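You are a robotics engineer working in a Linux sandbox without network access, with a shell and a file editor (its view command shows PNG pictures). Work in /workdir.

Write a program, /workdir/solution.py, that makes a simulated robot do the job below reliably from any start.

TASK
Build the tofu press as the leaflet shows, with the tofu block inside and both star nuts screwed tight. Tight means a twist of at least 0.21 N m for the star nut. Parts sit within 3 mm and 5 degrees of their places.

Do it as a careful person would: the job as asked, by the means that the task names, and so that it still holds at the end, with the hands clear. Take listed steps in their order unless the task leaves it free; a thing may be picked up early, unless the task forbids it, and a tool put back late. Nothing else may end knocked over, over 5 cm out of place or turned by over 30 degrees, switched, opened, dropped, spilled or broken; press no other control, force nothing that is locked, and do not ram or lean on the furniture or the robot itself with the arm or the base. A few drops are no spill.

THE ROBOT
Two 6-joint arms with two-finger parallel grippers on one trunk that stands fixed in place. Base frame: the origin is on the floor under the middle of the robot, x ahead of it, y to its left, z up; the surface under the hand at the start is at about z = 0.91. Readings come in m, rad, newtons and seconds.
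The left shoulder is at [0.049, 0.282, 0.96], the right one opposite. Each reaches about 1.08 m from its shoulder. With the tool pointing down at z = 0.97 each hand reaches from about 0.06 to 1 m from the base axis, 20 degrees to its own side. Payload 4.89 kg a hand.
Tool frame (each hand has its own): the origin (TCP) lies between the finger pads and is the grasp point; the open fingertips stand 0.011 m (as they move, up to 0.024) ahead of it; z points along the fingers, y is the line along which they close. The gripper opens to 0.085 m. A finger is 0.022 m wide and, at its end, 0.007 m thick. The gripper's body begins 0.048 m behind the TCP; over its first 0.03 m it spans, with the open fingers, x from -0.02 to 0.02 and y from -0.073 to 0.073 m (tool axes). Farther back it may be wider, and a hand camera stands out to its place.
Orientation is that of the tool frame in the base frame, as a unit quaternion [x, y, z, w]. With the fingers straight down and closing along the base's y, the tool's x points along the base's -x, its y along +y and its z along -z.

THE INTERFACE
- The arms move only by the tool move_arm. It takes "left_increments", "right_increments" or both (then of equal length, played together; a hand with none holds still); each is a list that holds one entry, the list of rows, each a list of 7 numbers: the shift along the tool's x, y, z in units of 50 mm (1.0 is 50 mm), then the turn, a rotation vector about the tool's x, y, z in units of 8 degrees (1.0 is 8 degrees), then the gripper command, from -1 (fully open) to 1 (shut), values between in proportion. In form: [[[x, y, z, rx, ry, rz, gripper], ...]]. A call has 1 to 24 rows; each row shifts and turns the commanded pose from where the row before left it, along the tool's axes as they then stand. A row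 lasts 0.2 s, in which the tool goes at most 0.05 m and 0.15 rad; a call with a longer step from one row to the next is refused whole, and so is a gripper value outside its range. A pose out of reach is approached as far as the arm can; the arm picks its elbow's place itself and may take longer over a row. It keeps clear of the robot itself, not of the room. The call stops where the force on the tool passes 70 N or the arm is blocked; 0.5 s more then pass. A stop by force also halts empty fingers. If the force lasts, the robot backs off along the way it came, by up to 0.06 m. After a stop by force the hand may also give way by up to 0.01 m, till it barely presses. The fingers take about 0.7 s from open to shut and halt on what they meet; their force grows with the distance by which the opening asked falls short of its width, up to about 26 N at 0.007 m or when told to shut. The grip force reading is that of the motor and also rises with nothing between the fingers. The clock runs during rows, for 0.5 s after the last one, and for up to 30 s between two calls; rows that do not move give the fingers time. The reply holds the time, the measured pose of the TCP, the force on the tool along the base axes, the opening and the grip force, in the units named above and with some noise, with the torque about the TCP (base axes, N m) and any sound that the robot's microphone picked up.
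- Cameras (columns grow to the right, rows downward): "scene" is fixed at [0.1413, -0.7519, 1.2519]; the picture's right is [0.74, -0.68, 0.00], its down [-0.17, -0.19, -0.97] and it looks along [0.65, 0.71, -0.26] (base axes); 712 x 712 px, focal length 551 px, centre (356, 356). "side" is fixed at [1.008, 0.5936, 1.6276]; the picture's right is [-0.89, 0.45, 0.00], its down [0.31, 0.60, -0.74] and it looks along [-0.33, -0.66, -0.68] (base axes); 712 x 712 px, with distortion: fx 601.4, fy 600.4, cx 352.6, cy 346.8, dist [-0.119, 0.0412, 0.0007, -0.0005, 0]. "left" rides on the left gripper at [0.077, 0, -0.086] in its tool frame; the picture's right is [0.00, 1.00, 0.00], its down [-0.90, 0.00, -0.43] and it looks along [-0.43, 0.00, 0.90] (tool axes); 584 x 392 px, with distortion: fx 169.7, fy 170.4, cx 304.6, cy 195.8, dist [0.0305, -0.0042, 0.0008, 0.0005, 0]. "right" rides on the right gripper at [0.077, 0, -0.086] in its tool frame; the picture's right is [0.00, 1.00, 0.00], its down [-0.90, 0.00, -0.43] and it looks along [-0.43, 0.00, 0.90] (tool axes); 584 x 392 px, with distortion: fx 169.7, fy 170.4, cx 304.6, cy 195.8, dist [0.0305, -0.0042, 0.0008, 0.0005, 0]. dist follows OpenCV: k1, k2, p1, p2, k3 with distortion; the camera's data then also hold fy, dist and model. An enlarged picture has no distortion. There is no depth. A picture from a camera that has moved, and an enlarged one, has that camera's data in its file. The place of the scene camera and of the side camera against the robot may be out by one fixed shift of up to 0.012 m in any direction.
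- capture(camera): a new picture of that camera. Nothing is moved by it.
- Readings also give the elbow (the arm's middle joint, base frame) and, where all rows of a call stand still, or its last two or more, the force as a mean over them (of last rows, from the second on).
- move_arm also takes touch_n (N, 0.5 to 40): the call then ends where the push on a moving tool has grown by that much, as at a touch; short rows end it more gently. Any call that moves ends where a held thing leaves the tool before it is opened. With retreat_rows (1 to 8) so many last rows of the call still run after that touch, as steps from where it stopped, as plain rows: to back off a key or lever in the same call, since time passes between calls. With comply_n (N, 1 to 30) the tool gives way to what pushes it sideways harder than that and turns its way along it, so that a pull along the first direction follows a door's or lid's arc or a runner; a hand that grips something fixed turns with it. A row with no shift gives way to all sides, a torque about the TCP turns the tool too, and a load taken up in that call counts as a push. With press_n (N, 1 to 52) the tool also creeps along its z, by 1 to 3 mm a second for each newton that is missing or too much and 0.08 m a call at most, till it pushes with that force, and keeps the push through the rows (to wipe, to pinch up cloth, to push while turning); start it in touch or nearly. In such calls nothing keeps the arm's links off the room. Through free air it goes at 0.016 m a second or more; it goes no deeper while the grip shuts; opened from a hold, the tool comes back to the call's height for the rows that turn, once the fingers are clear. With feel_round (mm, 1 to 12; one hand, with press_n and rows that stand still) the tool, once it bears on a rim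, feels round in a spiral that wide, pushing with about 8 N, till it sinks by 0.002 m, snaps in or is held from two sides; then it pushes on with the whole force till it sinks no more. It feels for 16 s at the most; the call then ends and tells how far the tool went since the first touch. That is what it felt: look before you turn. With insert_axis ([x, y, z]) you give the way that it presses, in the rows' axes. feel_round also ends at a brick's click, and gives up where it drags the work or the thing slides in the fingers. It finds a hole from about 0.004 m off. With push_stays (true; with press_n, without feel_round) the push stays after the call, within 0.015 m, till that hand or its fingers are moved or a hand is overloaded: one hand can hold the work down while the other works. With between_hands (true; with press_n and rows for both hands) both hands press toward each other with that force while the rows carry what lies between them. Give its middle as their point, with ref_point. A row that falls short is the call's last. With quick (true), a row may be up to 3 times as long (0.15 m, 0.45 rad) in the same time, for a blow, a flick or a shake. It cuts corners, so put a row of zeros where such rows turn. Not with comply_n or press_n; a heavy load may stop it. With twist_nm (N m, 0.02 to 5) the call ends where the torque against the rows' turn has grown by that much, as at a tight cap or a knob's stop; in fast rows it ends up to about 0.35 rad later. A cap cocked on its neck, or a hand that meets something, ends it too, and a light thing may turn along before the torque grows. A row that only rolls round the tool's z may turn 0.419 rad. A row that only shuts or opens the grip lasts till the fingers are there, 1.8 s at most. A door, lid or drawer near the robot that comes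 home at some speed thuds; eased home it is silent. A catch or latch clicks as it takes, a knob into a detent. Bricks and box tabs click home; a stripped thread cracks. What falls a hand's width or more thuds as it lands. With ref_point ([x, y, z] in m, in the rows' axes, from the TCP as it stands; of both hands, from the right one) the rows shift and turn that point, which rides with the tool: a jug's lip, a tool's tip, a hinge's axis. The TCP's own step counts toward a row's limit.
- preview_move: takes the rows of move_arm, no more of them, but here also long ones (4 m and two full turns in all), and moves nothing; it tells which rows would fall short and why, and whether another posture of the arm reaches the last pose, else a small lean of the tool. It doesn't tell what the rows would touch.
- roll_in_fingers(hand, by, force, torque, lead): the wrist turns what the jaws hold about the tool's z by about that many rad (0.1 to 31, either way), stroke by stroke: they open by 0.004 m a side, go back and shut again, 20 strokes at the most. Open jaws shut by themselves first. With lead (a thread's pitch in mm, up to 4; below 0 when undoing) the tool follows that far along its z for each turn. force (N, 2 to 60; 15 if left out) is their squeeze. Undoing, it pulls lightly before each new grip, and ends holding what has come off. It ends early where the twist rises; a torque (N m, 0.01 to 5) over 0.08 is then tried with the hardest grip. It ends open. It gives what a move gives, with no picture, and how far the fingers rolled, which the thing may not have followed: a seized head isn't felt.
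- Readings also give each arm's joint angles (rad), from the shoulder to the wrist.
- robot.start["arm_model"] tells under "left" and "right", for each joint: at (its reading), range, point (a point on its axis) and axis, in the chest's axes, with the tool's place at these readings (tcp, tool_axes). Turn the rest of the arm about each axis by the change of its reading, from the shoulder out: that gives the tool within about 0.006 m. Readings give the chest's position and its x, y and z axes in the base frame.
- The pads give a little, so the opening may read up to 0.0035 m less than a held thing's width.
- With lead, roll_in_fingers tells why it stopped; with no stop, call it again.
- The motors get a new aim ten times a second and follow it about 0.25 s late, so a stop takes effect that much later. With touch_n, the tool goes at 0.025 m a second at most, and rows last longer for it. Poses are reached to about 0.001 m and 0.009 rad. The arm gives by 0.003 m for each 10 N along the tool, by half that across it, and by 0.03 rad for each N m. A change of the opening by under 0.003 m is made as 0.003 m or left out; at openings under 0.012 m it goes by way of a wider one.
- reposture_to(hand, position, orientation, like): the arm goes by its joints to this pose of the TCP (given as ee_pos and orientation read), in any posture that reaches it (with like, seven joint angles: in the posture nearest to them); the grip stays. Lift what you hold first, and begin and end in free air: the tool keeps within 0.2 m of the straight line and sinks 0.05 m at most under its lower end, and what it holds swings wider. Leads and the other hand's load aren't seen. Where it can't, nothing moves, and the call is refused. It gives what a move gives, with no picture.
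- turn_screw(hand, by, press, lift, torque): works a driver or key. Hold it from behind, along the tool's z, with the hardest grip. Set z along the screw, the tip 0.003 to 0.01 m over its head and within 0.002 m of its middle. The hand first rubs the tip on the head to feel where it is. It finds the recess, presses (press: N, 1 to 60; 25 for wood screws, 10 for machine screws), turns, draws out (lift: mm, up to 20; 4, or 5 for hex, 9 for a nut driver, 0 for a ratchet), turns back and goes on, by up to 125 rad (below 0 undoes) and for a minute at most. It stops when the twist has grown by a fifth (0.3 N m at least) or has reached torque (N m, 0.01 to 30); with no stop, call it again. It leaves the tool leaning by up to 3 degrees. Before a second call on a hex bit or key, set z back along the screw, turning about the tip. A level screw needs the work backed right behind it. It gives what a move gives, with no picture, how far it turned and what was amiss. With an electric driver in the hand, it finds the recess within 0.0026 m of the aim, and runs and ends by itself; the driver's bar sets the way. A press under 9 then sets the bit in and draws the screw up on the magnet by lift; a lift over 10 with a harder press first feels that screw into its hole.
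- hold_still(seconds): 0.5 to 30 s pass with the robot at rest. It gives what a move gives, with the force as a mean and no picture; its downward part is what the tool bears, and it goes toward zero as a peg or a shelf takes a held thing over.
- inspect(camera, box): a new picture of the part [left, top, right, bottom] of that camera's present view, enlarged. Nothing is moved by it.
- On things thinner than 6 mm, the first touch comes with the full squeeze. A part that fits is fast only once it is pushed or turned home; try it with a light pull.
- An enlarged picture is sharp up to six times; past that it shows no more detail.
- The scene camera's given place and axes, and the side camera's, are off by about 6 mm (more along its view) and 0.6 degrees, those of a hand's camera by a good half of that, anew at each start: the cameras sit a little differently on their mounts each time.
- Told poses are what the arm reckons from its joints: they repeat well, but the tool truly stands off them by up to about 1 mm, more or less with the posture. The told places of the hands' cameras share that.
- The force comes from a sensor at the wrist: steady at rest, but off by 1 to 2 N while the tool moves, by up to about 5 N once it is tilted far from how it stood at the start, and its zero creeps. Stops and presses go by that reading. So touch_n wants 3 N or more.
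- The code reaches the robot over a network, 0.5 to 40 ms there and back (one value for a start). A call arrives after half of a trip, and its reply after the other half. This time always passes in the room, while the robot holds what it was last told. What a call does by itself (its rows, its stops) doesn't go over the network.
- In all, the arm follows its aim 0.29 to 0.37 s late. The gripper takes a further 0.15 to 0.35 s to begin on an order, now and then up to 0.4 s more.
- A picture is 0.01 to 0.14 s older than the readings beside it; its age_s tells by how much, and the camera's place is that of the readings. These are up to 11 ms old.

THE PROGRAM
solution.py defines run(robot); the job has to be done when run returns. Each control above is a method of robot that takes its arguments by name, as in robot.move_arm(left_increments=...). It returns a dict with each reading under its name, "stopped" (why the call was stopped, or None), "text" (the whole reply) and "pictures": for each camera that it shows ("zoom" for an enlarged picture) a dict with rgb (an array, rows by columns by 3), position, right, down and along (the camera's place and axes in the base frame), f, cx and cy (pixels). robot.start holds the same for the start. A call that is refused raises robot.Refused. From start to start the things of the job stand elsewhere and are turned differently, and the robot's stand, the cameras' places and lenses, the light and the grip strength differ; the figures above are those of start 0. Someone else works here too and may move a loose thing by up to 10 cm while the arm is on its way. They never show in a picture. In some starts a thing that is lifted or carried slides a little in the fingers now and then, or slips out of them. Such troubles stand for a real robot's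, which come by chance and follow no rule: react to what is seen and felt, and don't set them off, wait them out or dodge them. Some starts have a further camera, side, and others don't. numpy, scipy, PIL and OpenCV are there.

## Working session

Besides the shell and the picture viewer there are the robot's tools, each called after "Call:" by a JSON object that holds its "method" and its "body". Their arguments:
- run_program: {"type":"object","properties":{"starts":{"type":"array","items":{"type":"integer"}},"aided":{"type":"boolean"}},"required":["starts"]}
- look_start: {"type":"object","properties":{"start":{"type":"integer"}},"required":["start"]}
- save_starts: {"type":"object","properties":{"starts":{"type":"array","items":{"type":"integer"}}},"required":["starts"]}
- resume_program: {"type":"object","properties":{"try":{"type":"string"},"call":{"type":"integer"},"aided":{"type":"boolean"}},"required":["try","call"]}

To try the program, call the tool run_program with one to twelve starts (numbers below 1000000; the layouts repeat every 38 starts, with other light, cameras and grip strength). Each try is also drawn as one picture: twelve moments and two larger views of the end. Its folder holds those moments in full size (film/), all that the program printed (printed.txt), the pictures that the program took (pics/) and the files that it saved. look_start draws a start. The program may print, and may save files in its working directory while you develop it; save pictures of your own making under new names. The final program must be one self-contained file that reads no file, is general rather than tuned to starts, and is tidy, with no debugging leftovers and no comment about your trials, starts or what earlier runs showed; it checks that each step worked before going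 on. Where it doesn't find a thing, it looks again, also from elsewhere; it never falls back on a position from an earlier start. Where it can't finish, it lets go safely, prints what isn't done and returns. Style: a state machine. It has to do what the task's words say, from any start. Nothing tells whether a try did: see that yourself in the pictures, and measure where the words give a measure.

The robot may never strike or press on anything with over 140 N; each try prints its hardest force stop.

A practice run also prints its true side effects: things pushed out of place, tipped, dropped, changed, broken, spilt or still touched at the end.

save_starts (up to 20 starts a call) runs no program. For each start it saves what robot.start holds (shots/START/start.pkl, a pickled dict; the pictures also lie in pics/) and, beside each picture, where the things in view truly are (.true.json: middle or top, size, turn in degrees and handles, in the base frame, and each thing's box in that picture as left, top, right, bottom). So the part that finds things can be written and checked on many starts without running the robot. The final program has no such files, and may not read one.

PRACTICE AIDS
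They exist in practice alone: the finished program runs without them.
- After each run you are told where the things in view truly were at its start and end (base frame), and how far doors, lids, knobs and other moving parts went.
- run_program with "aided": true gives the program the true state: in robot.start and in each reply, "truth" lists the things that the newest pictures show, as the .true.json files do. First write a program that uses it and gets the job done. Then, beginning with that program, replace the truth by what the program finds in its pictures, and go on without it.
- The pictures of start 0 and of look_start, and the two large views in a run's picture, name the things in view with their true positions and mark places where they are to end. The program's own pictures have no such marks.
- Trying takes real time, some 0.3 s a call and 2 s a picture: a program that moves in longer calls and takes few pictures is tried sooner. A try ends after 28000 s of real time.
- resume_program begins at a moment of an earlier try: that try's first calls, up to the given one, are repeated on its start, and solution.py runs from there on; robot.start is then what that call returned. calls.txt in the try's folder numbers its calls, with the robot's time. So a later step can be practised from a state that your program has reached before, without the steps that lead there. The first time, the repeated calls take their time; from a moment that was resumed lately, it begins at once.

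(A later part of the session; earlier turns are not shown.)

```bash
cd /workdir && cat src/g_job.py
```

```text
from f_plan import *  # build:drop


# ---------------------------------------------------------------------------
# The job, as a state machine
# ---------------------------------------------------------------------------

State = enum.Enum("State", "SURVEY PLAN PULL FETCH CARRY INSERT ENGAGE SCREW TIGHTEN CHECK "
                           "RECOVER FIND DRAG RESCUE HAND_OVER SET_DOWN GIVE_UP FINISH DONE")

LOOKOUTS = [(0.8, 0.1), (0.43, -0.17), (0.6, 0.0), (0.9, 0.25), (0.4, 0.1), (0.7, -0.25), (0.65, 0.3), (0.35, -0.3)]
ASIDES = [(0.03, 0.0), (-0.1, -0.1), (-0.08, 0.12)]
TRIES, STATES_A_STEP = 9, 90
TIGHT = 0.42
TOFU_SQUEEZE = 5.5 * MM
SURE, LIKELY, STRAY = 0.6, 0.5, 0.14

NEAR = np.array([3 * MM, 3 * MM, 1 * MM, 0.1 * DEG, 0.1 * DEG, 2 * DEG])
GRIPPED = np.array([1.5 * MM, 1 * MM, 1.5 * MM, 0.3 * DEG, 0.4 * DEG, 0.4 * DEG])
SLID = np.array([8 * MM, 1 * MM, 8 * MM, 0.3 * DEG, 6 * DEG, 0.4 * DEG])
SEATED = np.array([1 * MM, 1 * MM, 1 * MM, 0.5 * DEG, 0.5 * DEG, 1 * DEG])
PROBES = [(0, 0), (0, 0), (1, 0), (-1, 0), (0, 1), (0, -1)]


def foot(kind):
    """The two ends of a part's underside."""
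    return np.array([[-0.5, 0, 0], [0.5, 0, 0]]) * kind.size


def refit(views, shape, T, boxes, near, far, margin, **options):
    """Fit a shape as it is expected to stand, unless the views speak for a larger move by the margin."""
    small, large = (fit(views, shape, T, boxes, reach, sigma, axes=UPRIGHT, **options)
                    for reach, sigma in ((MM, near), (10 * MM, far)))
    return large if large.support > small.support + margin else small


class Job:
    def __init__(self, robot):
        self.arms = [Arm(robot, "right"), Arm(robot, "left")]
        self.cameras = {arm: HandCamera(arm) for arm in self.arms}
        self.watcher = FixedCamera(robot)
        self.scene = Scene()
        self.planner = Planner(self.scene, self.arms)
        self.parked, self.built = set(), []
        self.tries = self.visits = self.balks = 0
        self.squash = TOFU_SQUEEZE
        self.part = self.sought = self.hold = self.seized = None
        self.plan = self.pull = self.rescue = self.drag = None

    arm = property(lambda self: self.arms[0])
    camera = property(lambda self: self.cameras[self.arm])
    base = property(lambda self: self.scene.first(BASE))
    step = property(lambda self: len(self.built))
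    kind = property(lambda self: LEAFLET[self.step])

    def run(self, state):
        while state is not State.DONE:
            self.visits += 1
            if self.tries > TRIES or self.visits > STATES_A_STEP:
                state = State.GIVE_UP
            try:
                state = getattr(self, "on_" + state.name.lower())()
            except (Trouble, self.arm.robot.Refused) as trouble:
                print(f"{state.name.lower()}: {trouble}")
                self.tries, self.sought = self.tries + 1, getattr(trouble, "thing", None) or self.part
                state = State.DONE if state in (State.GIVE_UP, State.FINISH) else State.RECOVER

    # -- Arms and cameras ---------------------------------------------------

    def park(self, arm):
        if arm not in self.parked:
            spot = arm.shoulder + [0.42, math.copysign(0.26, arm.shoulder[1]), 0.32]
            arm.travel(shift(*spot) @ downward(math.pi), TRANSIT)
            self.parked.add(arm)

    def use(self, arm):
        """Work with this arm from now on; the other one stands aside."""
        self.arms.sort(key=lambda other: other is not arm)
        self.park(self.arms[1])
        self.parked.discard(arm)
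        if self.base and not self.camera.calibrated:
            self.calibrate()

    def overlook(self, spot, aside=(0, 0), distance=0.42):
        """A view of the counter round a spot, from high over a place beside it; None if no arm gets there."""
        target = np.array([spot[0], spot[1], COUNTER])
        arms = [arm for arm in self.arms if not self.scene.riders(arm)]
        options = [(arm, self.cameras[arm].vantage(target + [*aside, 0], distance, math.pi)) for arm in arms]
        options = [(arm, T) for arm, T in options if T is not None]
        if not options:
            return None
        arm, T = min(options, key=lambda option: lean(option[1]) + 0.25 * self.arms.index(option[0]))
        self.use(arm)
        arm.opening = arm.widest = OPENING
        arm.travel(T, TRANSIT)
        return self.camera.look(target + np.c_[circle(0.62 * distance), np.zeros(24)])

    def calibrate(self):
        """Look at the base with the wrist turned three ways, to learn how the camera sits."""
        base, views = self.base, []
        target = apply(base.pose, [0, 0, DECK * MM])
        outward = math.atan2(*(target - self.arm.shoulder)[1::-1])
        for turned, aside in ((180, 0), (70, 0.05), (290, -0.05)):
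            T = self.camera.vantage(target + base.pose[:3, 0] * aside, 0.27, outward + turned * DEG)
            if T is not None:
                self.arm.opening = OPENING
                self.arm.travel(T, TRANSIT)
                views.append(self.camera.look(base.points, 15))
        base.put(self.camera.calibrate(views, self.scene.shape(base), base.pose, self.scene.boxes(base)), None)

    def locate(self, view, part, reach):
        """Refresh a resting part's pose from a view. Tells how far it moved."""
        if part.views:
            result = refine(part.views + [view], part.kind, part.pose, self.scene.boxes(part))
            proven = self.scene.measure(view, part, result.pose, MM, SEATED)
        else:
            proven = result = self.scene.measure(view, part, part.pose, reach)
        if proven.firm < (0.5 if part.carrier else 0.75) * part.kind.proof or proven.seen < 0.15:
            raise Trouble(f"the {part.kind.name} is not where it was", part)
        moved = part.kind.apart(result.pose, part.pose)
        part.put(result.pose, part.carrier, part.views)
        return moved

    # -- Taking and letting go ----------------------------------------------

    def approach(self, part, hold):
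        """Bring the open fingers over a part, and follow it to where the camera shows it."""
        arm = self.arm
        arm.opening = arm.widest = hold.opening
        things = [part.carrier, part] if part.carrier else [part]
        for _ in range(3):
            arm.travel(arm.within_reach(part.pose @ backed(part.kind, hold, STAND_OFF), 6 * MM), TRANSIT)
            view = self.camera.look(np.vstack([thing.points for thing in things]), 20)
            if sum(self.locate(view, thing, reach) for thing, reach in zip(things, (12 * MM, 3 * MM))) < 6 * MM:
                return
        raise Trouble(f"the {part.kind.name} does not keep still", part)

    def seize(self, part, hold):
        """Go in round a part and shut the fingers on it."""
        arm = self.arm
        ready = part.pose @ backed(part.kind, hold, 8 * MM)
        arm.move(ready, speed=CARRY)
        if hold.opening < hold.width + RELEASE_BY:
            arm.settle(ready, np.array([[0, 0, fingertip(hold.width)]]), 0.5 * MM)
        if arm.feel(part.pose @ hold.tool, SLOW):
            self.balks += 1
            raise Trouble(f"the fingers met something on the way to the {part.kind.name}", part)
        self.seized = arm.aim
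        if part.kind is TOFU:
            self.squeeze(part, hold)
        else:
            arm.grip(0)
            if abs(arm.gap - hold.width) > 3.5 * MM:
                raise Trouble(f"the fingers missed the {part.kind.name}", part)

    def squeeze(self, tofu, hold):
        """Measure the tofu, bring the pads up to it, and shut them by just as much as holds it."""
        view, boxes = self.camera.look(tofu.points, 10), self.scene.boxes(tofu)
        across = max(np.arange(46, 54.5, 0.5),
                     key=lambda width: fit([view], tofu_shape(width), tofu.pose, boxes, 2 * MM).support)
        width = hold.width + (across - TOFU.grip.width) * MM
        self.arm.grip(width + 0.8 * MM)
        self.arm.grip(width - self.squash)
        if self.arm.reading["stopped"]:
            raise Trouble("the tofu gave way in the fingers")

    def take(self, hold):
        self.use(hold.arm)
        self.approach(self.part, hold)
        self.seize(self.part, hold)
        self.hold = hold

    def lift_off(self):
        """Lift the seized part free. Soft tofu shows only in a picture whether it has come along."""
        part, rest = self.part, self.part.pose
        part.put(rest, self.arm)
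        self.arm.lift(12 * MM, SLOW)
        if part.kind is TOFU and self.reckon([self.camera.look(part.points, 10)]) > 3 * MM:
            part.put(rest, None)
            self.squash = min(self.squash + 0.3 * MM, TOFU_SQUEEZE + 0.6 * MM)
            raise Trouble("the tofu slides in the fingers")
        self.arm.lift(first_lift(part.kind) - 12 * MM, CARRY)

    def reckon(self, views):
        """Refresh the way that the part sits in the fingers. Tells how far it has slid in them."""
        part, tool, boxes = self.part, self.hold.tool, self.scene.boxes(self.part)
        start = self.arm.pose @ twist(untwist(part.local @ tool) * [1, 0, 1, 0, 1, 0]) @ inv(tool)
        shape = tofu_shape(self.arm.gap / MM - 0.7) if part.kind is TOFU else part.kind.shape
        held = refit(views, shape, start, boxes, GRIPPED, SLID, 0.06 / len(views), pivot=tool)
        if held.support < LIKELY:
            starts = self.arm.swings(shift(z=-8 * MM) @ start)[::2]
            slipped = best_of(fit(views, shape, T, boxes, 10 * MM, SLID, tool, UPRIGHT) for T in starts)
            held = slipped if slipped.support > held.support + 0.1 else held
        slide = norm((held.pose @ tool - self.arm.pose)[:3, 3])
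        if held.support < 0.47 or slide > 22 * MM:
            raise Trouble(f"the {part.kind.name} is not seen in the fingers")
        part.put(held.pose, self.arm)
        return slide

    def still_held(self):
        if self.part.kind is not TOFU:
            return self.arm.gap > self.hold.width - 4 * MM
        try:
            return self.reckon([self.camera.look(self.part.points, 10)]) < 15 * MM
        except Trouble:
            return False

    def let_go(self, opening, lift):
        self.arm.grip(opening)
        self.arm.lift(lift, 2 * SLOW)

    def put_down(self):
        """Set the held part down at its home or, failing that, where it was seized."""
        part, arm, force = self.part, self.arm, min(self.part.kind.push, TOUCH)
        home = self.planner.setting(part, self.hold._replace(tool=inv(part.local)))[1]
        over = shift(z=first_lift(part.kind)) @ (self.seized if home is None else home)
        arm.travel(arm.within_reach(over, 3 * MM), TRANSIT, CARRY)
        goal = shift(z=COUNTER - part.points[:, 2].min()) @ arm.aim if home is None else home
        arm.feel(shift(z=5 * MM) @ goal, SLOW, force)
        arm.feel(shift(z=-MM) @ goal, CREEP, force)
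        part.put(part.pose, None)
        self.let_go(self.hold.opening, 40 * MM)

    # -- Placing ------------------------------------------------------------

    def free_seats(self):
        """The seats that are left for this kind of part, the farthest first."""
        filled = [part.local for part in self.built if part.kind is self.kind]
        seats = [seat for seat in self.kind.seats if all(norm((T - seat)[:2, 3]) > 20 * MM for T in filled)]
        return sorted(seats, key=lambda seat: -norm((self.base.pose @ seat)[:2, 3]))

    def on_stud(self):
        """The seats over which the part stands upright, if it is a nut."""
        local = inv(self.base.pose) @ self.part.pose
        return [seat for seat in self.free_seats()
                if self.kind is NUT and local[2, 2] > 0.98 and norm((local - seat)[:3, 3] * [3, 3, 1]) < 12 * MM]

    def watch(self, reach):
        """Look at the press and the part from the hand and from the side, and refresh the press's pose."""
        part, base, scene = self.part, self.base, self.scene
        points = np.vstack([base.points, part.points])
        views = [self.camera.look(points), self.watcher.look(points, self.arm.boxes + self.arms[1].boxes)]
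        base.put(on_counter(base.pose), None)
        shape = loaded(BASE, [(other.kind, other.local) for other in self.built])
        boxes = part.kind.shape.boxes_at(part.pose) + [box for other in scene.others(base)
                                                       for box in other.kind.shape.boxes_at(other.pose)]
        press = fit(views[:1], shape, base.pose, boxes, reach, NEAR)
        if press.firm < 0.38:
            raise Trouble("the press is not where it was", base)
        base.put(press.pose, None)
        return views if self.watcher.align(views[1], shape, base.pose, boxes) else views[:1]

    def observe(self, reach):
        self.reckon(self.watch(reach))

    def tool_for(self, height, offset=(0, 0)):
        """The tool's pose that holds the part over its seat, its underside at this height on the base."""
        seat = self.plan.seat
        return self.base.pose @ shift(z=height - seat[2, 3]) @ seat @ shift(*offset) @ inv(self.part.local)

    def heights(self):
        """How high on the base the two ends of the part's underside are."""
        return apply(inv(self.base.pose) @ self.part.pose, foot(self.kind))[:, 2]

    def line_up(self, offset=(0, 0)):
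        """Hover just over the entry, as exactly as the pictures and the arm allow."""
        arm, kind = self.arm, self.kind
        for _ in range(3):
            if self.heights().min() > kind.entry + 5 * HOVER:
                arm.move(self.tool_for(kind.entry + 4 * HOVER), speed=CARRY)
            if arm.feel(self.tool_for(kind.entry + HOVER, offset), SLOW):
                arm.lift(3 * HOVER, SLOW)
            self.observe(3 * MM)
            error = untwist(inv(arm.pose) @ self.tool_for(kind.entry + HOVER, offset))
            if norm(error[:3]) < 2.5 * MM and norm(error[3:]) < 1 * DEG:
                break
        arm.settle(self.tool_for(kind.entry + HOVER, offset), apply(self.part.local, foot(kind)), kind.play)

    def tick_off(self):
        self.built.append(self.part)
        self.tries = self.visits = self.balks = self.planner.whim = 0
        return State.PLAN

    # -- States of the build ------------------------------------------------

    def on_survey(self):
        aside = ASIDES[self.tries % 3] if self.tries else (0, 0)
        for kinds, extras in (([BASE], []), (ON_COUNTER, [SCALE])):
            for spot in LOOKOUTS:
                view = self.scene.missing(kinds) and self.overlook(spot, aside)
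                if view:
                    self.scene.scan(view, self.scene.missing(kinds + extras))
            if self.scene.missing(kinds):
                raise Trouble("not found: " + ", ".join(kind.name for kind in self.scene.missing(kinds)))
        self.planner.note_kit()
        return State.PLAN

    def on_plan(self):
        """Choose the next part, a fallen one first, and the way to get it to its seat."""
        if self.step == len(LEAFLET):
            return State.FINISH
        parts = [part for part in self.scene.parts if part.kind is self.kind and part not in self.built]
        for self.part in sorted(parts, key=lambda part: (not part.views, -norm(part.pose[:2, 3]))):
            seats = self.on_stud() or self.free_seats()[:1 if self.kind is NUT else 2]
            self.plan, self.pull, self.rescue = self.planner.plan(self.part, seats, self.arms), None, None
            if not self.plan or self.plan.cost > 12:
                self.pull = self.planner.pull(self.part, seats, self.arms)
                if self.part.views or not (self.plan or self.pull or self.part.at_home):
                    self.rescue = self.planner.rescue(self.part, seats, self.arms)
            options = [(self.plan, State.FETCH), (self.pull, State.PULL), (self.rescue, State.RESCUE)]
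            options = sorted((option.cost, state.value) for option, state in options if option)
            if not self.part.carrier and (not options or self.balks > 1) and (len(parts) == 1 or self.tries < 5):
                self.drag = self.planner.drag(self.part, self.arms)
                if self.drag:
                    return State.DRAG
            if options:
                return State(options[0][1])
        raise Trouble(f"no way to take the {self.kind.name}")

    def on_pull(self):
        """Slide the rack or the base. A filled press goes briskly and borne down: judder would shift the tofu."""
        pull, hold, shares = self.pull, self.pull.hold, np.linspace(0, 1, 17)
        self.use(hold.arm)
        self.approach(pull.handle, hold)
        self.seize(pull.handle, hold)
        if pull.handle.kind is BAR:
            self.arm.move(shift(z=-3 * MM) @ self.arm.aim, speed=CREEP)
            shares = np.linspace(0, 1 + 2 * MM / norm(pull.step), 6)
        start = self.arm.aim
        self.arm.play([slid(pull, share) @ start for share in shares[1:]], touch_n=16)
        pull.thing.put(on_counter(self.arm.pose @ inv(start) @ pull.thing.pose), None)
        self.let_go(hold.width + RELEASE_BY, 50 * MM)
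        self.locate(self.camera.look(pull.thing.points, 15), pull.thing, 8 * MM)
        return State.PLAN

    def on_fetch(self):
        self.take(self.plan)
        if self.on_stud():
            return State.SCREW
        self.lift_off()
        return State.CARRY

    def on_carry(self):
        self.use(self.plan.arm)
        goal = self.arm.within_reach(self.tool_for(HEADROOM - COUNTER))
        self.arm.travel(goal, goal[2, 3], CARRY)
        self.observe(10 * MM)
        return State.ENGAGE if self.kind is NUT else State.INSERT

    def on_insert(self):
        """Lower the part by touch. If it tips because one end has caught, try again toward the other end."""
        arm, kind, part = self.arm, self.kind, self.part
        lowest, along = lowest_carry(kind), 0.0
        for probe in PROBES:
            self.line_up(np.multiply(probe, 0.9 * MM) + [along, 0])
            arm.feel(shift(z=lowest - self.heights().mean()) @ arm.aim, CREEP, kind.push)
            self.observe(2 * MM)
            rear, front = self.heights()
            if max(rear, front) < lowest + 2.5 * MM:
                part.put(self.base.pose @ self.plan.seat, self.base)
                self.let_go(self.plan.width + RELEASE_BY, 30 * MM)
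                return State.CHECK
            if abs(rear - front) > 2 * MM:
                along += math.copysign(1.2 * MM, rear - front)
            arm.lift(kind.entry + 2 * HOVER - min(rear, front), SLOW)
        raise Trouble(f"the {kind.name} does not go in")

    def on_engage(self):
        self.line_up()
        self.arm.play([self.arm.aim] * 8, press_n=6)
        if abs(self.heights().mean() - STUD_TOP * MM) > 2.5 * MM:
            raise Trouble("the nut does not sit on its stud")
        return State.SCREW

    def on_screw(self):
        self.part.put(self.base.pose @ self.plan.seat, self.base)
        for _ in range(3):
            if self.arm.call("roll_in_fingers", by=31, lead=1.25, torque=0.22):
                return State.TIGHTEN
        raise Trouble("the nut turns without coming down")

    def on_tighten(self):
        """Bear down on the nut, so that the press can't turn on the counter, and twist."""
        arm = self.arm
        arm.grip(0)
        rest = arm.read("wrist_torque")[2]
        arm.move(shift(z=-6 * MM) @ arm.aim, speed=CREEP)
        for _ in range(30):
            arm.play([arm.aim @ turn(z=3 * DEG)])
            if arm.read("wrist_torque")[2] - rest > TIGHT:
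                self.let_go(arm.gap + 14 * MM, 40 * MM)
                return State.CHECK
        raise Trouble("the nut does not get tight")

    def on_check(self):
        part, base = self.part, self.base
        views = self.watch(5 * MM)
        boxes = self.scene.boxes(part)
        if part.kind is NUT:
            turned = (part.pose @ turn(z=angle * DEG) for angle in (-20, 0, 20))
            part.put(best_of(fit(views, NUT.shape, T, boxes, 3 * MM) for T in turned).pose, base)
        result = refit(views, part.kind.shape, part.pose, boxes, SEATED, LOOSE, 0.07)
        if result.support < 0.47 or not part.kind.sits(result.pose, part.pose):
            raise Trouble(f"the {part.kind.name} does not sit in its place")
        return self.tick_off()

    def on_finish(self):
        self.park(self.arm)
        print("The press is built.")
        return State.DONE

    # -- States that mend a trouble -----------------------------------------

    def on_recover(self):
        """Get the hands clear. A part that is still held is tried again or put back; anything else is sought."""
        if self.part is None:
            return State.SURVEY
        part, self.planner.whim, self.watcher.aligned = self.part, self.tries - 1, False
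        self.arms.sort(key=lambda arm: (arm is not part.carrier, arm in self.parked))
        if part.carrier is self.base or part.carrier is self.arm and not self.still_held():
            part.put(part.pose, None)
        for arm in reversed(self.arms):
            if arm is not part.carrier and arm not in self.parked:
                arm.release(RELEASE_BY)
                arm.back(45 * MM)
        self.use(self.arm)
        if part.carrier is not self.arm:
            return State.FIND
        self.arm.lift(HEADROOM - part.points[:, 2].min(), 2 * SLOW)
        if self.sought is not part:
            return State.FIND
        return State.CARRY if self.hold is self.plan and self.tries % 3 else State.SET_DOWN

    def on_find(self):
        """Look for the sought thing round its last place, then at its home, then all over the counter."""
        thing, sightings = self.sought, []
        kinds = [kind for kind in ON_COUNTER if kind is not thing.kind or not kind.seats]
        last = thing.pose[:2, 3]
        for spot in [last, thing.home[:2, 3]] + sorted(LOOKOUTS, key=lambda spot: norm(spot - last)):
            views = []
            for view in filter(None, (self.overlook(spot, aside, 0.36) for aside in ASIDES)):
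                views.append(view)
                if thing in self.scene.scan(view, kinds + self.scene.missing([SCALE])):
                    return State.CARRY if self.part.carrier in self.arms else State.PLAN
            if thing.kind.seats and len(views) > 1:
                known = [(other.kind.shape, other.pose) for other in self.scene.others(thing)]
                hints = [thing.home] + [self.base.pose @ seat for seat in self.free_seats() if thing is self.part]
                T, worth = Search(views, thing.kind, known).best(spot, hints)
                if worth > LIKELY and outside(self.planner.kit, [T[:3, 3]]) < STRAY:
                    sightings.append((worth, T, views))
                    if worth > SURE:
                        return self.found(thing, *sightings[-1])
        self.tries += 3
        if not sightings:
            raise Trouble(f"the {thing.kind.name} was not found", thing)
        return self.found(thing, *max(sightings, key=lambda sighting: sighting[0]))

    def found(self, part, worth, T, views):
        """Note how a part was found: in a seat, at its home, upright on the counter or anyhow."""
        for seat in self.free_seats() if part is self.part and part.kind is not NUT and worth > SURE else []:
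            if part.kind.sits(T, self.base.pose @ seat):
                part.put(self.base.pose @ seat, self.base)
                return self.tick_off()
        if part.kind.sits(T, part.home):
            part.put(part.home, part.origin[0])
        elif part.kind.sits(T, on_counter(T)):
            part.put(on_counter(T), None)
        else:
            part.put(T, None, views)
        return State.PLAN

    def on_drag(self):
        """Press on the part with the shut fingers and slide it to where they can get round it."""
        drag = self.drag
        self.use(drag.arm)
        arm = self.arm
        arm.opening = 0.0
        arm.travel(arm.within_reach(drag.tool @ shift(z=-STAND_OFF), 3 * MM), TRANSIT)
        arm.feel(drag.tool @ shift(z=5 * MM), SLOW, min(self.kind.push, TOUCH))
        arm.play([arm.aim] * 4 + arm.path(arm.aim, shift(*drag.step) @ arm.aim, SLOW), press_n=min(self.kind.push, 6))
        arm.back(STAND_OFF)
        self.part.put(shift(*drag.step) @ self.part.pose, None)
        self.sought, self.balks, self.planner.whim = self.part, 0, self.tries
        self.tries += 1
        return State.FIND

    def on_rescue(self):
        if self.rescue.second and not self.cameras[self.rescue.second.arm].calibrated:
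            self.use(self.rescue.second.arm)
        self.take(self.rescue.first)
        self.lift_off()
        return State.HAND_OVER if self.rescue.second else State.SET_DOWN

    def on_hand_over(self):
        part, (giver, taker), hold = self.part, self.arms, self.rescue.second
        giver.travel(self.rescue.meeting @ self.hold.tool, TRANSIT + 20 * MM, CARRY)
        self.parked.discard(taker)
        taker.opening = taker.widest = hold.opening
        ready = part.pose @ backed(part.kind, hold, STAND_OFF)
        apart = unit((giver.pose - ready)[:3, 2] * [1, 1, 0]) * 0.1
        taker.move(shift(*apart) @ ready, ready)
        views = [self.cameras[arm].look(part.points, 15) for arm in self.arms]
        boxes = giver.boxes + taker.boxes
        seen = best_of(refine(views, part.kind, T, boxes, TUMBLED / 2) for T in giver.swings(part.pose))
        if seen.support < 0.45:
            raise Trouble(f"the {part.kind.name} is not seen in the fingers")
        part.put(seen.pose, giver)
        self.arms.reverse()
        self.seize(part, hold)
        part.put(taker.pose @ inv(hold.tool), taker)
        self.hold = self.plan = hold
        giver.release(OPEN_BY)
        giver.back(45 * MM)
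        giver.move(shift(*-apart) @ giver.aim)
        self.park(giver)
        return State.CARRY if isinstance(hold, Plan) else State.SET_DOWN

    def on_set_down(self):
        self.use(self.part.carrier)
        self.put_down()
        self.sought = self.part
        return State.FIND

    def on_give_up(self):
        print("Not done: " + ", ".join(kind.name for kind in LEAFLET[self.step:]))
        for arm in self.arms[:]:
            if self.scene.riders(arm):
                self.arms.sort(key=lambda other: other is not arm)
                self.put_down()
            elif arm not in self.parked:
                arm.release(RELEASE_BY)
                arm.back(45 * MM)
            self.park(arm)
        return State.DONE


def run(robot):
    Job(robot).run(State.SURVEY)
```

```bash
cd /workdir && cat src/e_scene.py && cat dev/x8.py && cat dev/lg.sh
```

```text
from c_xsearch import *  # build:drop
from d_arm import *  # build:drop


# ---------------------------------------------------------------------------
# What is known of the things on the counter
# ---------------------------------------------------------------------------

class Part:
    """A thing that rests on the counter or rides on a carrier: the base, the rack or an arm.

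    Its home is where it was first seen. One that has fallen keeps the views that tell how it lies.
    """

    def __init__(self, kind, T, carrier=None):
        self.kind = kind
        self.put(T, carrier)
        self.origin = (carrier, self.local)

    def put(self, T, carrier, views=()):
        self.carrier, self.views = carrier, list(views)
        self.local = inv(carrier.pose) @ T if carrier else T

    @property
    def pose(self):
        return self.carrier.pose @ self.local if self.carrier else self.local

    @property
    def home(self):
        carrier, local = self.origin
        return carrier.pose @ local if carrier else local

    @property
    def at_home(self):
        return self.kind.sits(self.pose, self.home)

    @property
    def points(self):
        return apply(self.pose, self.kind.shape.point)


def on_counter(T):
    return shift(*T[:2, 3], COUNTER) @ turn(z=heading(T))


def racked_boards():
    """The boards that a full rack holds, with their poses in it."""
    return [(kind, shift(0, y * MM, RACK_FLOOR * MM)) for kind in (LONG, SHORT) for y in RACK_SLOTS[kind.name]]


def loaded(kind, riders):
    shape = Shape().join(kind.shape, np.eye(4))
    for rider, local in riders:
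        shape.join(rider.shape, local)
    return shape


class Scene:
    """All parts that have been found, and the ways to find them in a view."""

    def __init__(self):
        self.parts = []

    def first(self, kind):
        return next((part for part in self.parts if part.kind is kind), None)

    def missing(self, kinds):
        return [kind for kind in kinds if sum(part.kind is kind for part in self.parts) < max(1, len(kind.seats))]

    def riders(self, carrier, kind=None):
        return [part for part in self.parts if part.carrier is carrier and kind in (None, part.kind)]

    def loose(self, kind):
        return [part for part in self.parts
                if part.kind is kind and (part.carrier is None or part.carrier is self.first(RACK))]

    def shape(self, part):
        return loaded(part.kind, [(rider.kind, rider.local) for rider in self.riders(part)])

    def others(self, part):
        return [other for other in self.parts if part is None or part not in (other, other.carrier)]

    def boxes(self, without=None):
        return [box for part in self.others(without) for box in part.kind.shape.boxes_at(part.pose)]

    def points(self, without=None):
        return np.vstack([part.points for part in self.others(without)] or [np.zeros((0, 3))])

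    def measure(self, view, part, T, reach, sigma=FLAT):
        """Fit a part and its riders to a view, starting from this pose. A grip may have left the tofu narrower."""
        shapes = map(tofu_shape, (52, 50.5, 49)) if part.kind is TOFU else [self.shape(part)]
        return best_of(fit([view], shape, T, self.boxes(part), reach, sigma) for shape in shapes)

    def gone(self, view, part):
        """Whether the view shows the place of a part, and the part is not there."""
        result = self.measure(view, part, part.pose, 6 * MM)
        return result.seen > 0.3 and result.firm < 0.75 * part.kind.proof

    def scan(self, view, kinds):
        """Look all over the view for these kinds, and move or add the parts that it shows."""
        sightings = []
        for kind in kinds:
            known = self.first(kind) if kind in (BASE, RACK) else None
            shape = self.shape(known) if known else loaded(kind, racked_boards() if kind is RACK else [])
            rest = shift(z=COUNTER + (DISH_FLOOR * MM if kind is TOFU else 0))
            reach = 6 * MM if kind.seats else 12 * MM
            for guess in candidates(view, shape, rest, kind.colours, 2 * math.pi if known else kind.period, 4):
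                ways = [guess, guess @ turn(z=math.pi)] if known or kind is RACK else [guess]
                result = best_of(fit([view], shape, T, reach=reach) for T in ways
                                 if not known or T[:3, 0] @ known.pose[:3, 0] >= 0)
                if (result.support > kind.proof and result.firm > 0.7 * kind.proof and result.seen > 0.6
                        and view.tint(shape, result.pose, [], kind.colours) > 0.3):
                    sightings.append((result.support, kind, result.pose))
        fresh = []
        for _, kind, T in sorted(sightings, key=lambda sighting: -sighting[0]):
            ways = {part: norm((part.pose - T)[:2, 3]) for part in self.loose(kind) if part not in fresh}
            stale = [part for part, way in ways.items() if way < 25 * MM or self.gone(view, part)]
            taken = [box for part in self.parts if part not in stale and part.carrier not in stale
                     for box in part.kind.shape.boxes_at(part.pose)]
            if clearance(lattice(kind.shape.boxes_at(T), (-0.8, -0.4, 0, 0.4, 0.8)), taken) < -MM:
                continue
            if stale:
                nearest = min(stale, key=ways.get)
                nearest.origin = nearest.origin if ways[nearest] < 25 * MM else (None, T)
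                nearest.put(T, None)
                fresh.append(nearest)
            elif self.missing([kind]):
                fresh.append(self.add(kind, T))
        return fresh

    def add(self, kind, T):
        part = Part(kind, T)
        self.parts.append(part)
        if kind is RACK:
            self.parts += [Part(board, T @ local, part) for board, local in racked_boards()]
        if kind is TOFU:
            self.parts.append(Part(DISH, on_counter(T)))
        return part


# ---------------------------------------------------------------------------
# The cameras
# ---------------------------------------------------------------------------

def told_pose(picture):
    axes = np.stack([picture["right"], picture["down"], picture["along"]], 1)
    return pose(picture["position"], Rotation.from_matrix(axes).as_matrix())


class Camera:
    def __init__(self, robot, name):
        picture = robot.start["pictures"][name]
        self.robot, self.name, self.told = robot, name, told_pose(picture)
        self.f, self.centre = picture["f"], np.array([picture["cx"], picture["cy"]])
        self.size = np.array(np.shape(picture["rgb"])[1::-1])

    def zoom(self, T, points, margin):
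        """An enlarged picture that frames the points, the camera standing at this pose."""
        local = apply(inv(T), points)
        pixels = (local[:, :2] / np.maximum(local[:, 2:], 20 * MM) * self.f + self.centre).clip(0, self.size)
        half = np.minimum(np.maximum(np.ptp(pixels, axis=0) / 2 + margin, self.size / 12 + 1), self.size / 2)
        middle = ((pixels.min(0) + pixels.max(0)) / 2).clip(half, self.size - half)
        box = np.r_[middle - half, middle + half].astype(int).tolist()
        return self.robot.inspect(camera=self.name, box=box)["pictures"]["zoom"]


class FixedCamera(Camera):
    """The scene camera. It is brought into line with a thing that a hand's camera has placed."""

    ERROR = np.r_[[12 * MM] * 3, [0.7 * DEG] * 3]

    def __init__(self, robot):
        super().__init__(robot, "scene")
        self.pose, self.aligned = self.told, False

    def look(self, points, blinds):
        return View(self.zoom(self.pose, points, 8 if self.aligned else 25), self.pose, blinds)

    def align(self, view, shape, T, boxes):
        """Move the view's camera so that it shows the shape at this pose. Tells whether that worked."""
        pivot = pose(30 * MM * UP, (inv(T) @ view.camera)[:3, :3])
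        if self.aligned:
            result = fit([view], shape, T, boxes, 3 * MM, self.ERROR / 6, pivot)
        else:
            starts = [shift(*view.camera[:3, 2] * depth * MM) @ T for depth in (-12, 0, 12)]
            rough = [fit([view], shape, start, boxes, 25 * MM, self.ERROR, pivot).pose for start in starts]
            result = best_of(fit([view], shape, start, boxes, 3 * MM, self.ERROR, pivot) for start in rough)
        view.camera = T @ inv(result.pose) @ view.camera
        self.aligned = result.support > 0.5 and result.seen > 0.3
        self.pose = view.camera if self.aligned else self.told
        return self.aligned


class HandCamera(Camera):
    """A hand's camera and what has been learnt of how it truly sits on its mount."""

    MOUNT_ERROR = np.r_[[3 * MM] * 3, [0.4 * DEG] * 3]
    ARM_ERROR = np.r_[[0.3 * MM] * 3, [0.05 * DEG] * 3]

    def __init__(self, arm):
        super().__init__(arm.robot, arm.side)
        self.arm, self.calibrated = arm, False
        self.nominal = self.mount = inv(arm.pose) @ self.told

    def look(self, points, margin=8):
        """An enlarged view of those of the points that the hand does not hide."""
        camera = self.arm.pose @ self.mount
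        shown = ~hidden(points, camera[:3, 3], self.arm.boxes)
        picture = self.zoom(camera, points[shown] if shown.any() else points, margin)
        camera = told_pose(picture) @ inv(self.nominal) @ self.mount
        return View(picture, camera, self.arm.boxes)

    def vantage(self, target, distance, azimuth):
        """A tool pose in reach from which the camera looks at the target, as steeply as it can."""
        outward = unit((target - self.arm.shoulder) * [1, 1, 0])
        for lean in np.arange(0, 46, 7.5) * DEG:
            T = turn(*np.cross(outward, UP) * lean) @ downward(azimuth)
            T[:3, 3] = target - T[:3, :3] @ (self.mount[:3, 3] + distance * UP)
            T[2, 3] = max(T[2, 3], TRANSIT)
            if self.arm.kinematics.allows(T, 15 * MM):
                return T
        return None

    def calibrate(self, views, shape, T, boxes):
        """Learn the mount from views of one resting thing. Tells that thing's pose."""
        tools = [view.camera @ inv(self.mount) for view in views]
        for reach in (22 * MM, 12 * MM, 6 * MM, 2 * MM, 1 * MM):
            sightings = []
            for view, tool in zip(views, tools):
                view.camera = tool @ self.mount
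                result = fit([view], shape, T, boxes, reach, LOOSE)
                if result.support > 0.35:
                    spread = np.linalg.inv(result.information + np.diag(LOOSE ** -2)) + np.diag(self.ARM_ERROR ** 2)
                    sightings.append((tool, inv(view.camera) @ result.pose, np.linalg.cholesky(np.linalg.inv(spread))))
            if len(sightings) < 2:
                raise Trouble(f"the {self.arm.side} camera could not be calibrated")

            def solution(p, start=T):
                return self.nominal @ twist(p[:6] * self.MOUNT_ERROR), start @ shift(*p[6:8]) @ turn(z=p[8])

            def residuals(p):
                mount, T = solution(p)
                return np.concatenate([p[:6]] + [untwist(inv(T) @ tool @ mount @ seen) @ root
                                                 for tool, seen, root in sightings])

            self.mount, T = solution(least_squares(residuals, np.zeros(9), x_scale="jac", loss="soft_l1").x)
        if any(fit([view], shape, T, boxes, MM, FLAT / 200).firm < 0.35 for view in views):
            raise Trouble("the views of the base do not agree")
        self.calibrated = True
        return T
"""Logic experiments: false beliefs and false alarms."""
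import sys,os; sys.path[:0]=['/workdir/src','/workdir/dev']
import hooks
from hooks import *
K=int(os.getcwd().split('start')[-1]); done=set()
def once(tag,cond):
    if cond and tag not in done: done.add(tag); P('INJECT',tag); return True
def make(tags,last=9):
    class X(Job):
        def on_carry(s):
            for k in(0,2,5,7,8):
                if once(f'base{k}',f'base{k}' in tags and s.step==k): s.base.put(shift(-.045,.03)@s.base.pose@turn(z=10*DEG),None)
            if once('giveup','giveup' in tags and s.step==last): s.tries=99
            return Job.on_carry(s)
        def on_plan(s):
            if once('tofu','tofu' in tags and s.step==5):
                for k in(TOFU,DISH): t=s.scene.first(k); t.put(shift(-.05,.04)@t.pose@turn(z=20*DEG),None); t.origin=(None,t.local)
            if once('rack','rack' in tags and s.step==1): t=s.scene.first(RACK); t.put(shift(-.04,.03)@t.pose,None); t.origin=(None,t.local)
            return State.FINISH if s.step>last else Job.on_plan(s)
        def on_screw(s):
            if once('screw','screw' in tags and s.step==8):
                s.part.put(s.base.pose@s.plan.seat,s.base); s.arm.call('roll_in_fingers',by=8,lead=1.25,torque=.22); raise Trouble('test')
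            if once('engage','engage' in tags and s.step==9): raise Trouble('test')
            return Job.on_screw(s)
        def on_tighten(s):
            if once('tighten','tighten' in tags and s.step==9): s.arm.grip(0); raise Trouble('test')
            return Job.on_tighten(s)
        def on_check(s):
            for k in range(10):
                if once(f'check{k}',f'check{k}' in tags and s.step==k): raise Trouble('test')
            return Job.on_check(s)
    return X
#!/bin/bash
# lg.sh RUN FROM TO : log between two call numbers, without scan/align noise
awk -F'[][]' -v a=$2 -v b=$3 '$2>=a && $2<=b' /workdir/runs/$1*/log.txt | grep -v " scan \| align \| calibrate \| refine " | sed 's/; the commanded pose.*{}/ /; s/  */ /g' | cut -c1-${4:-190}
```

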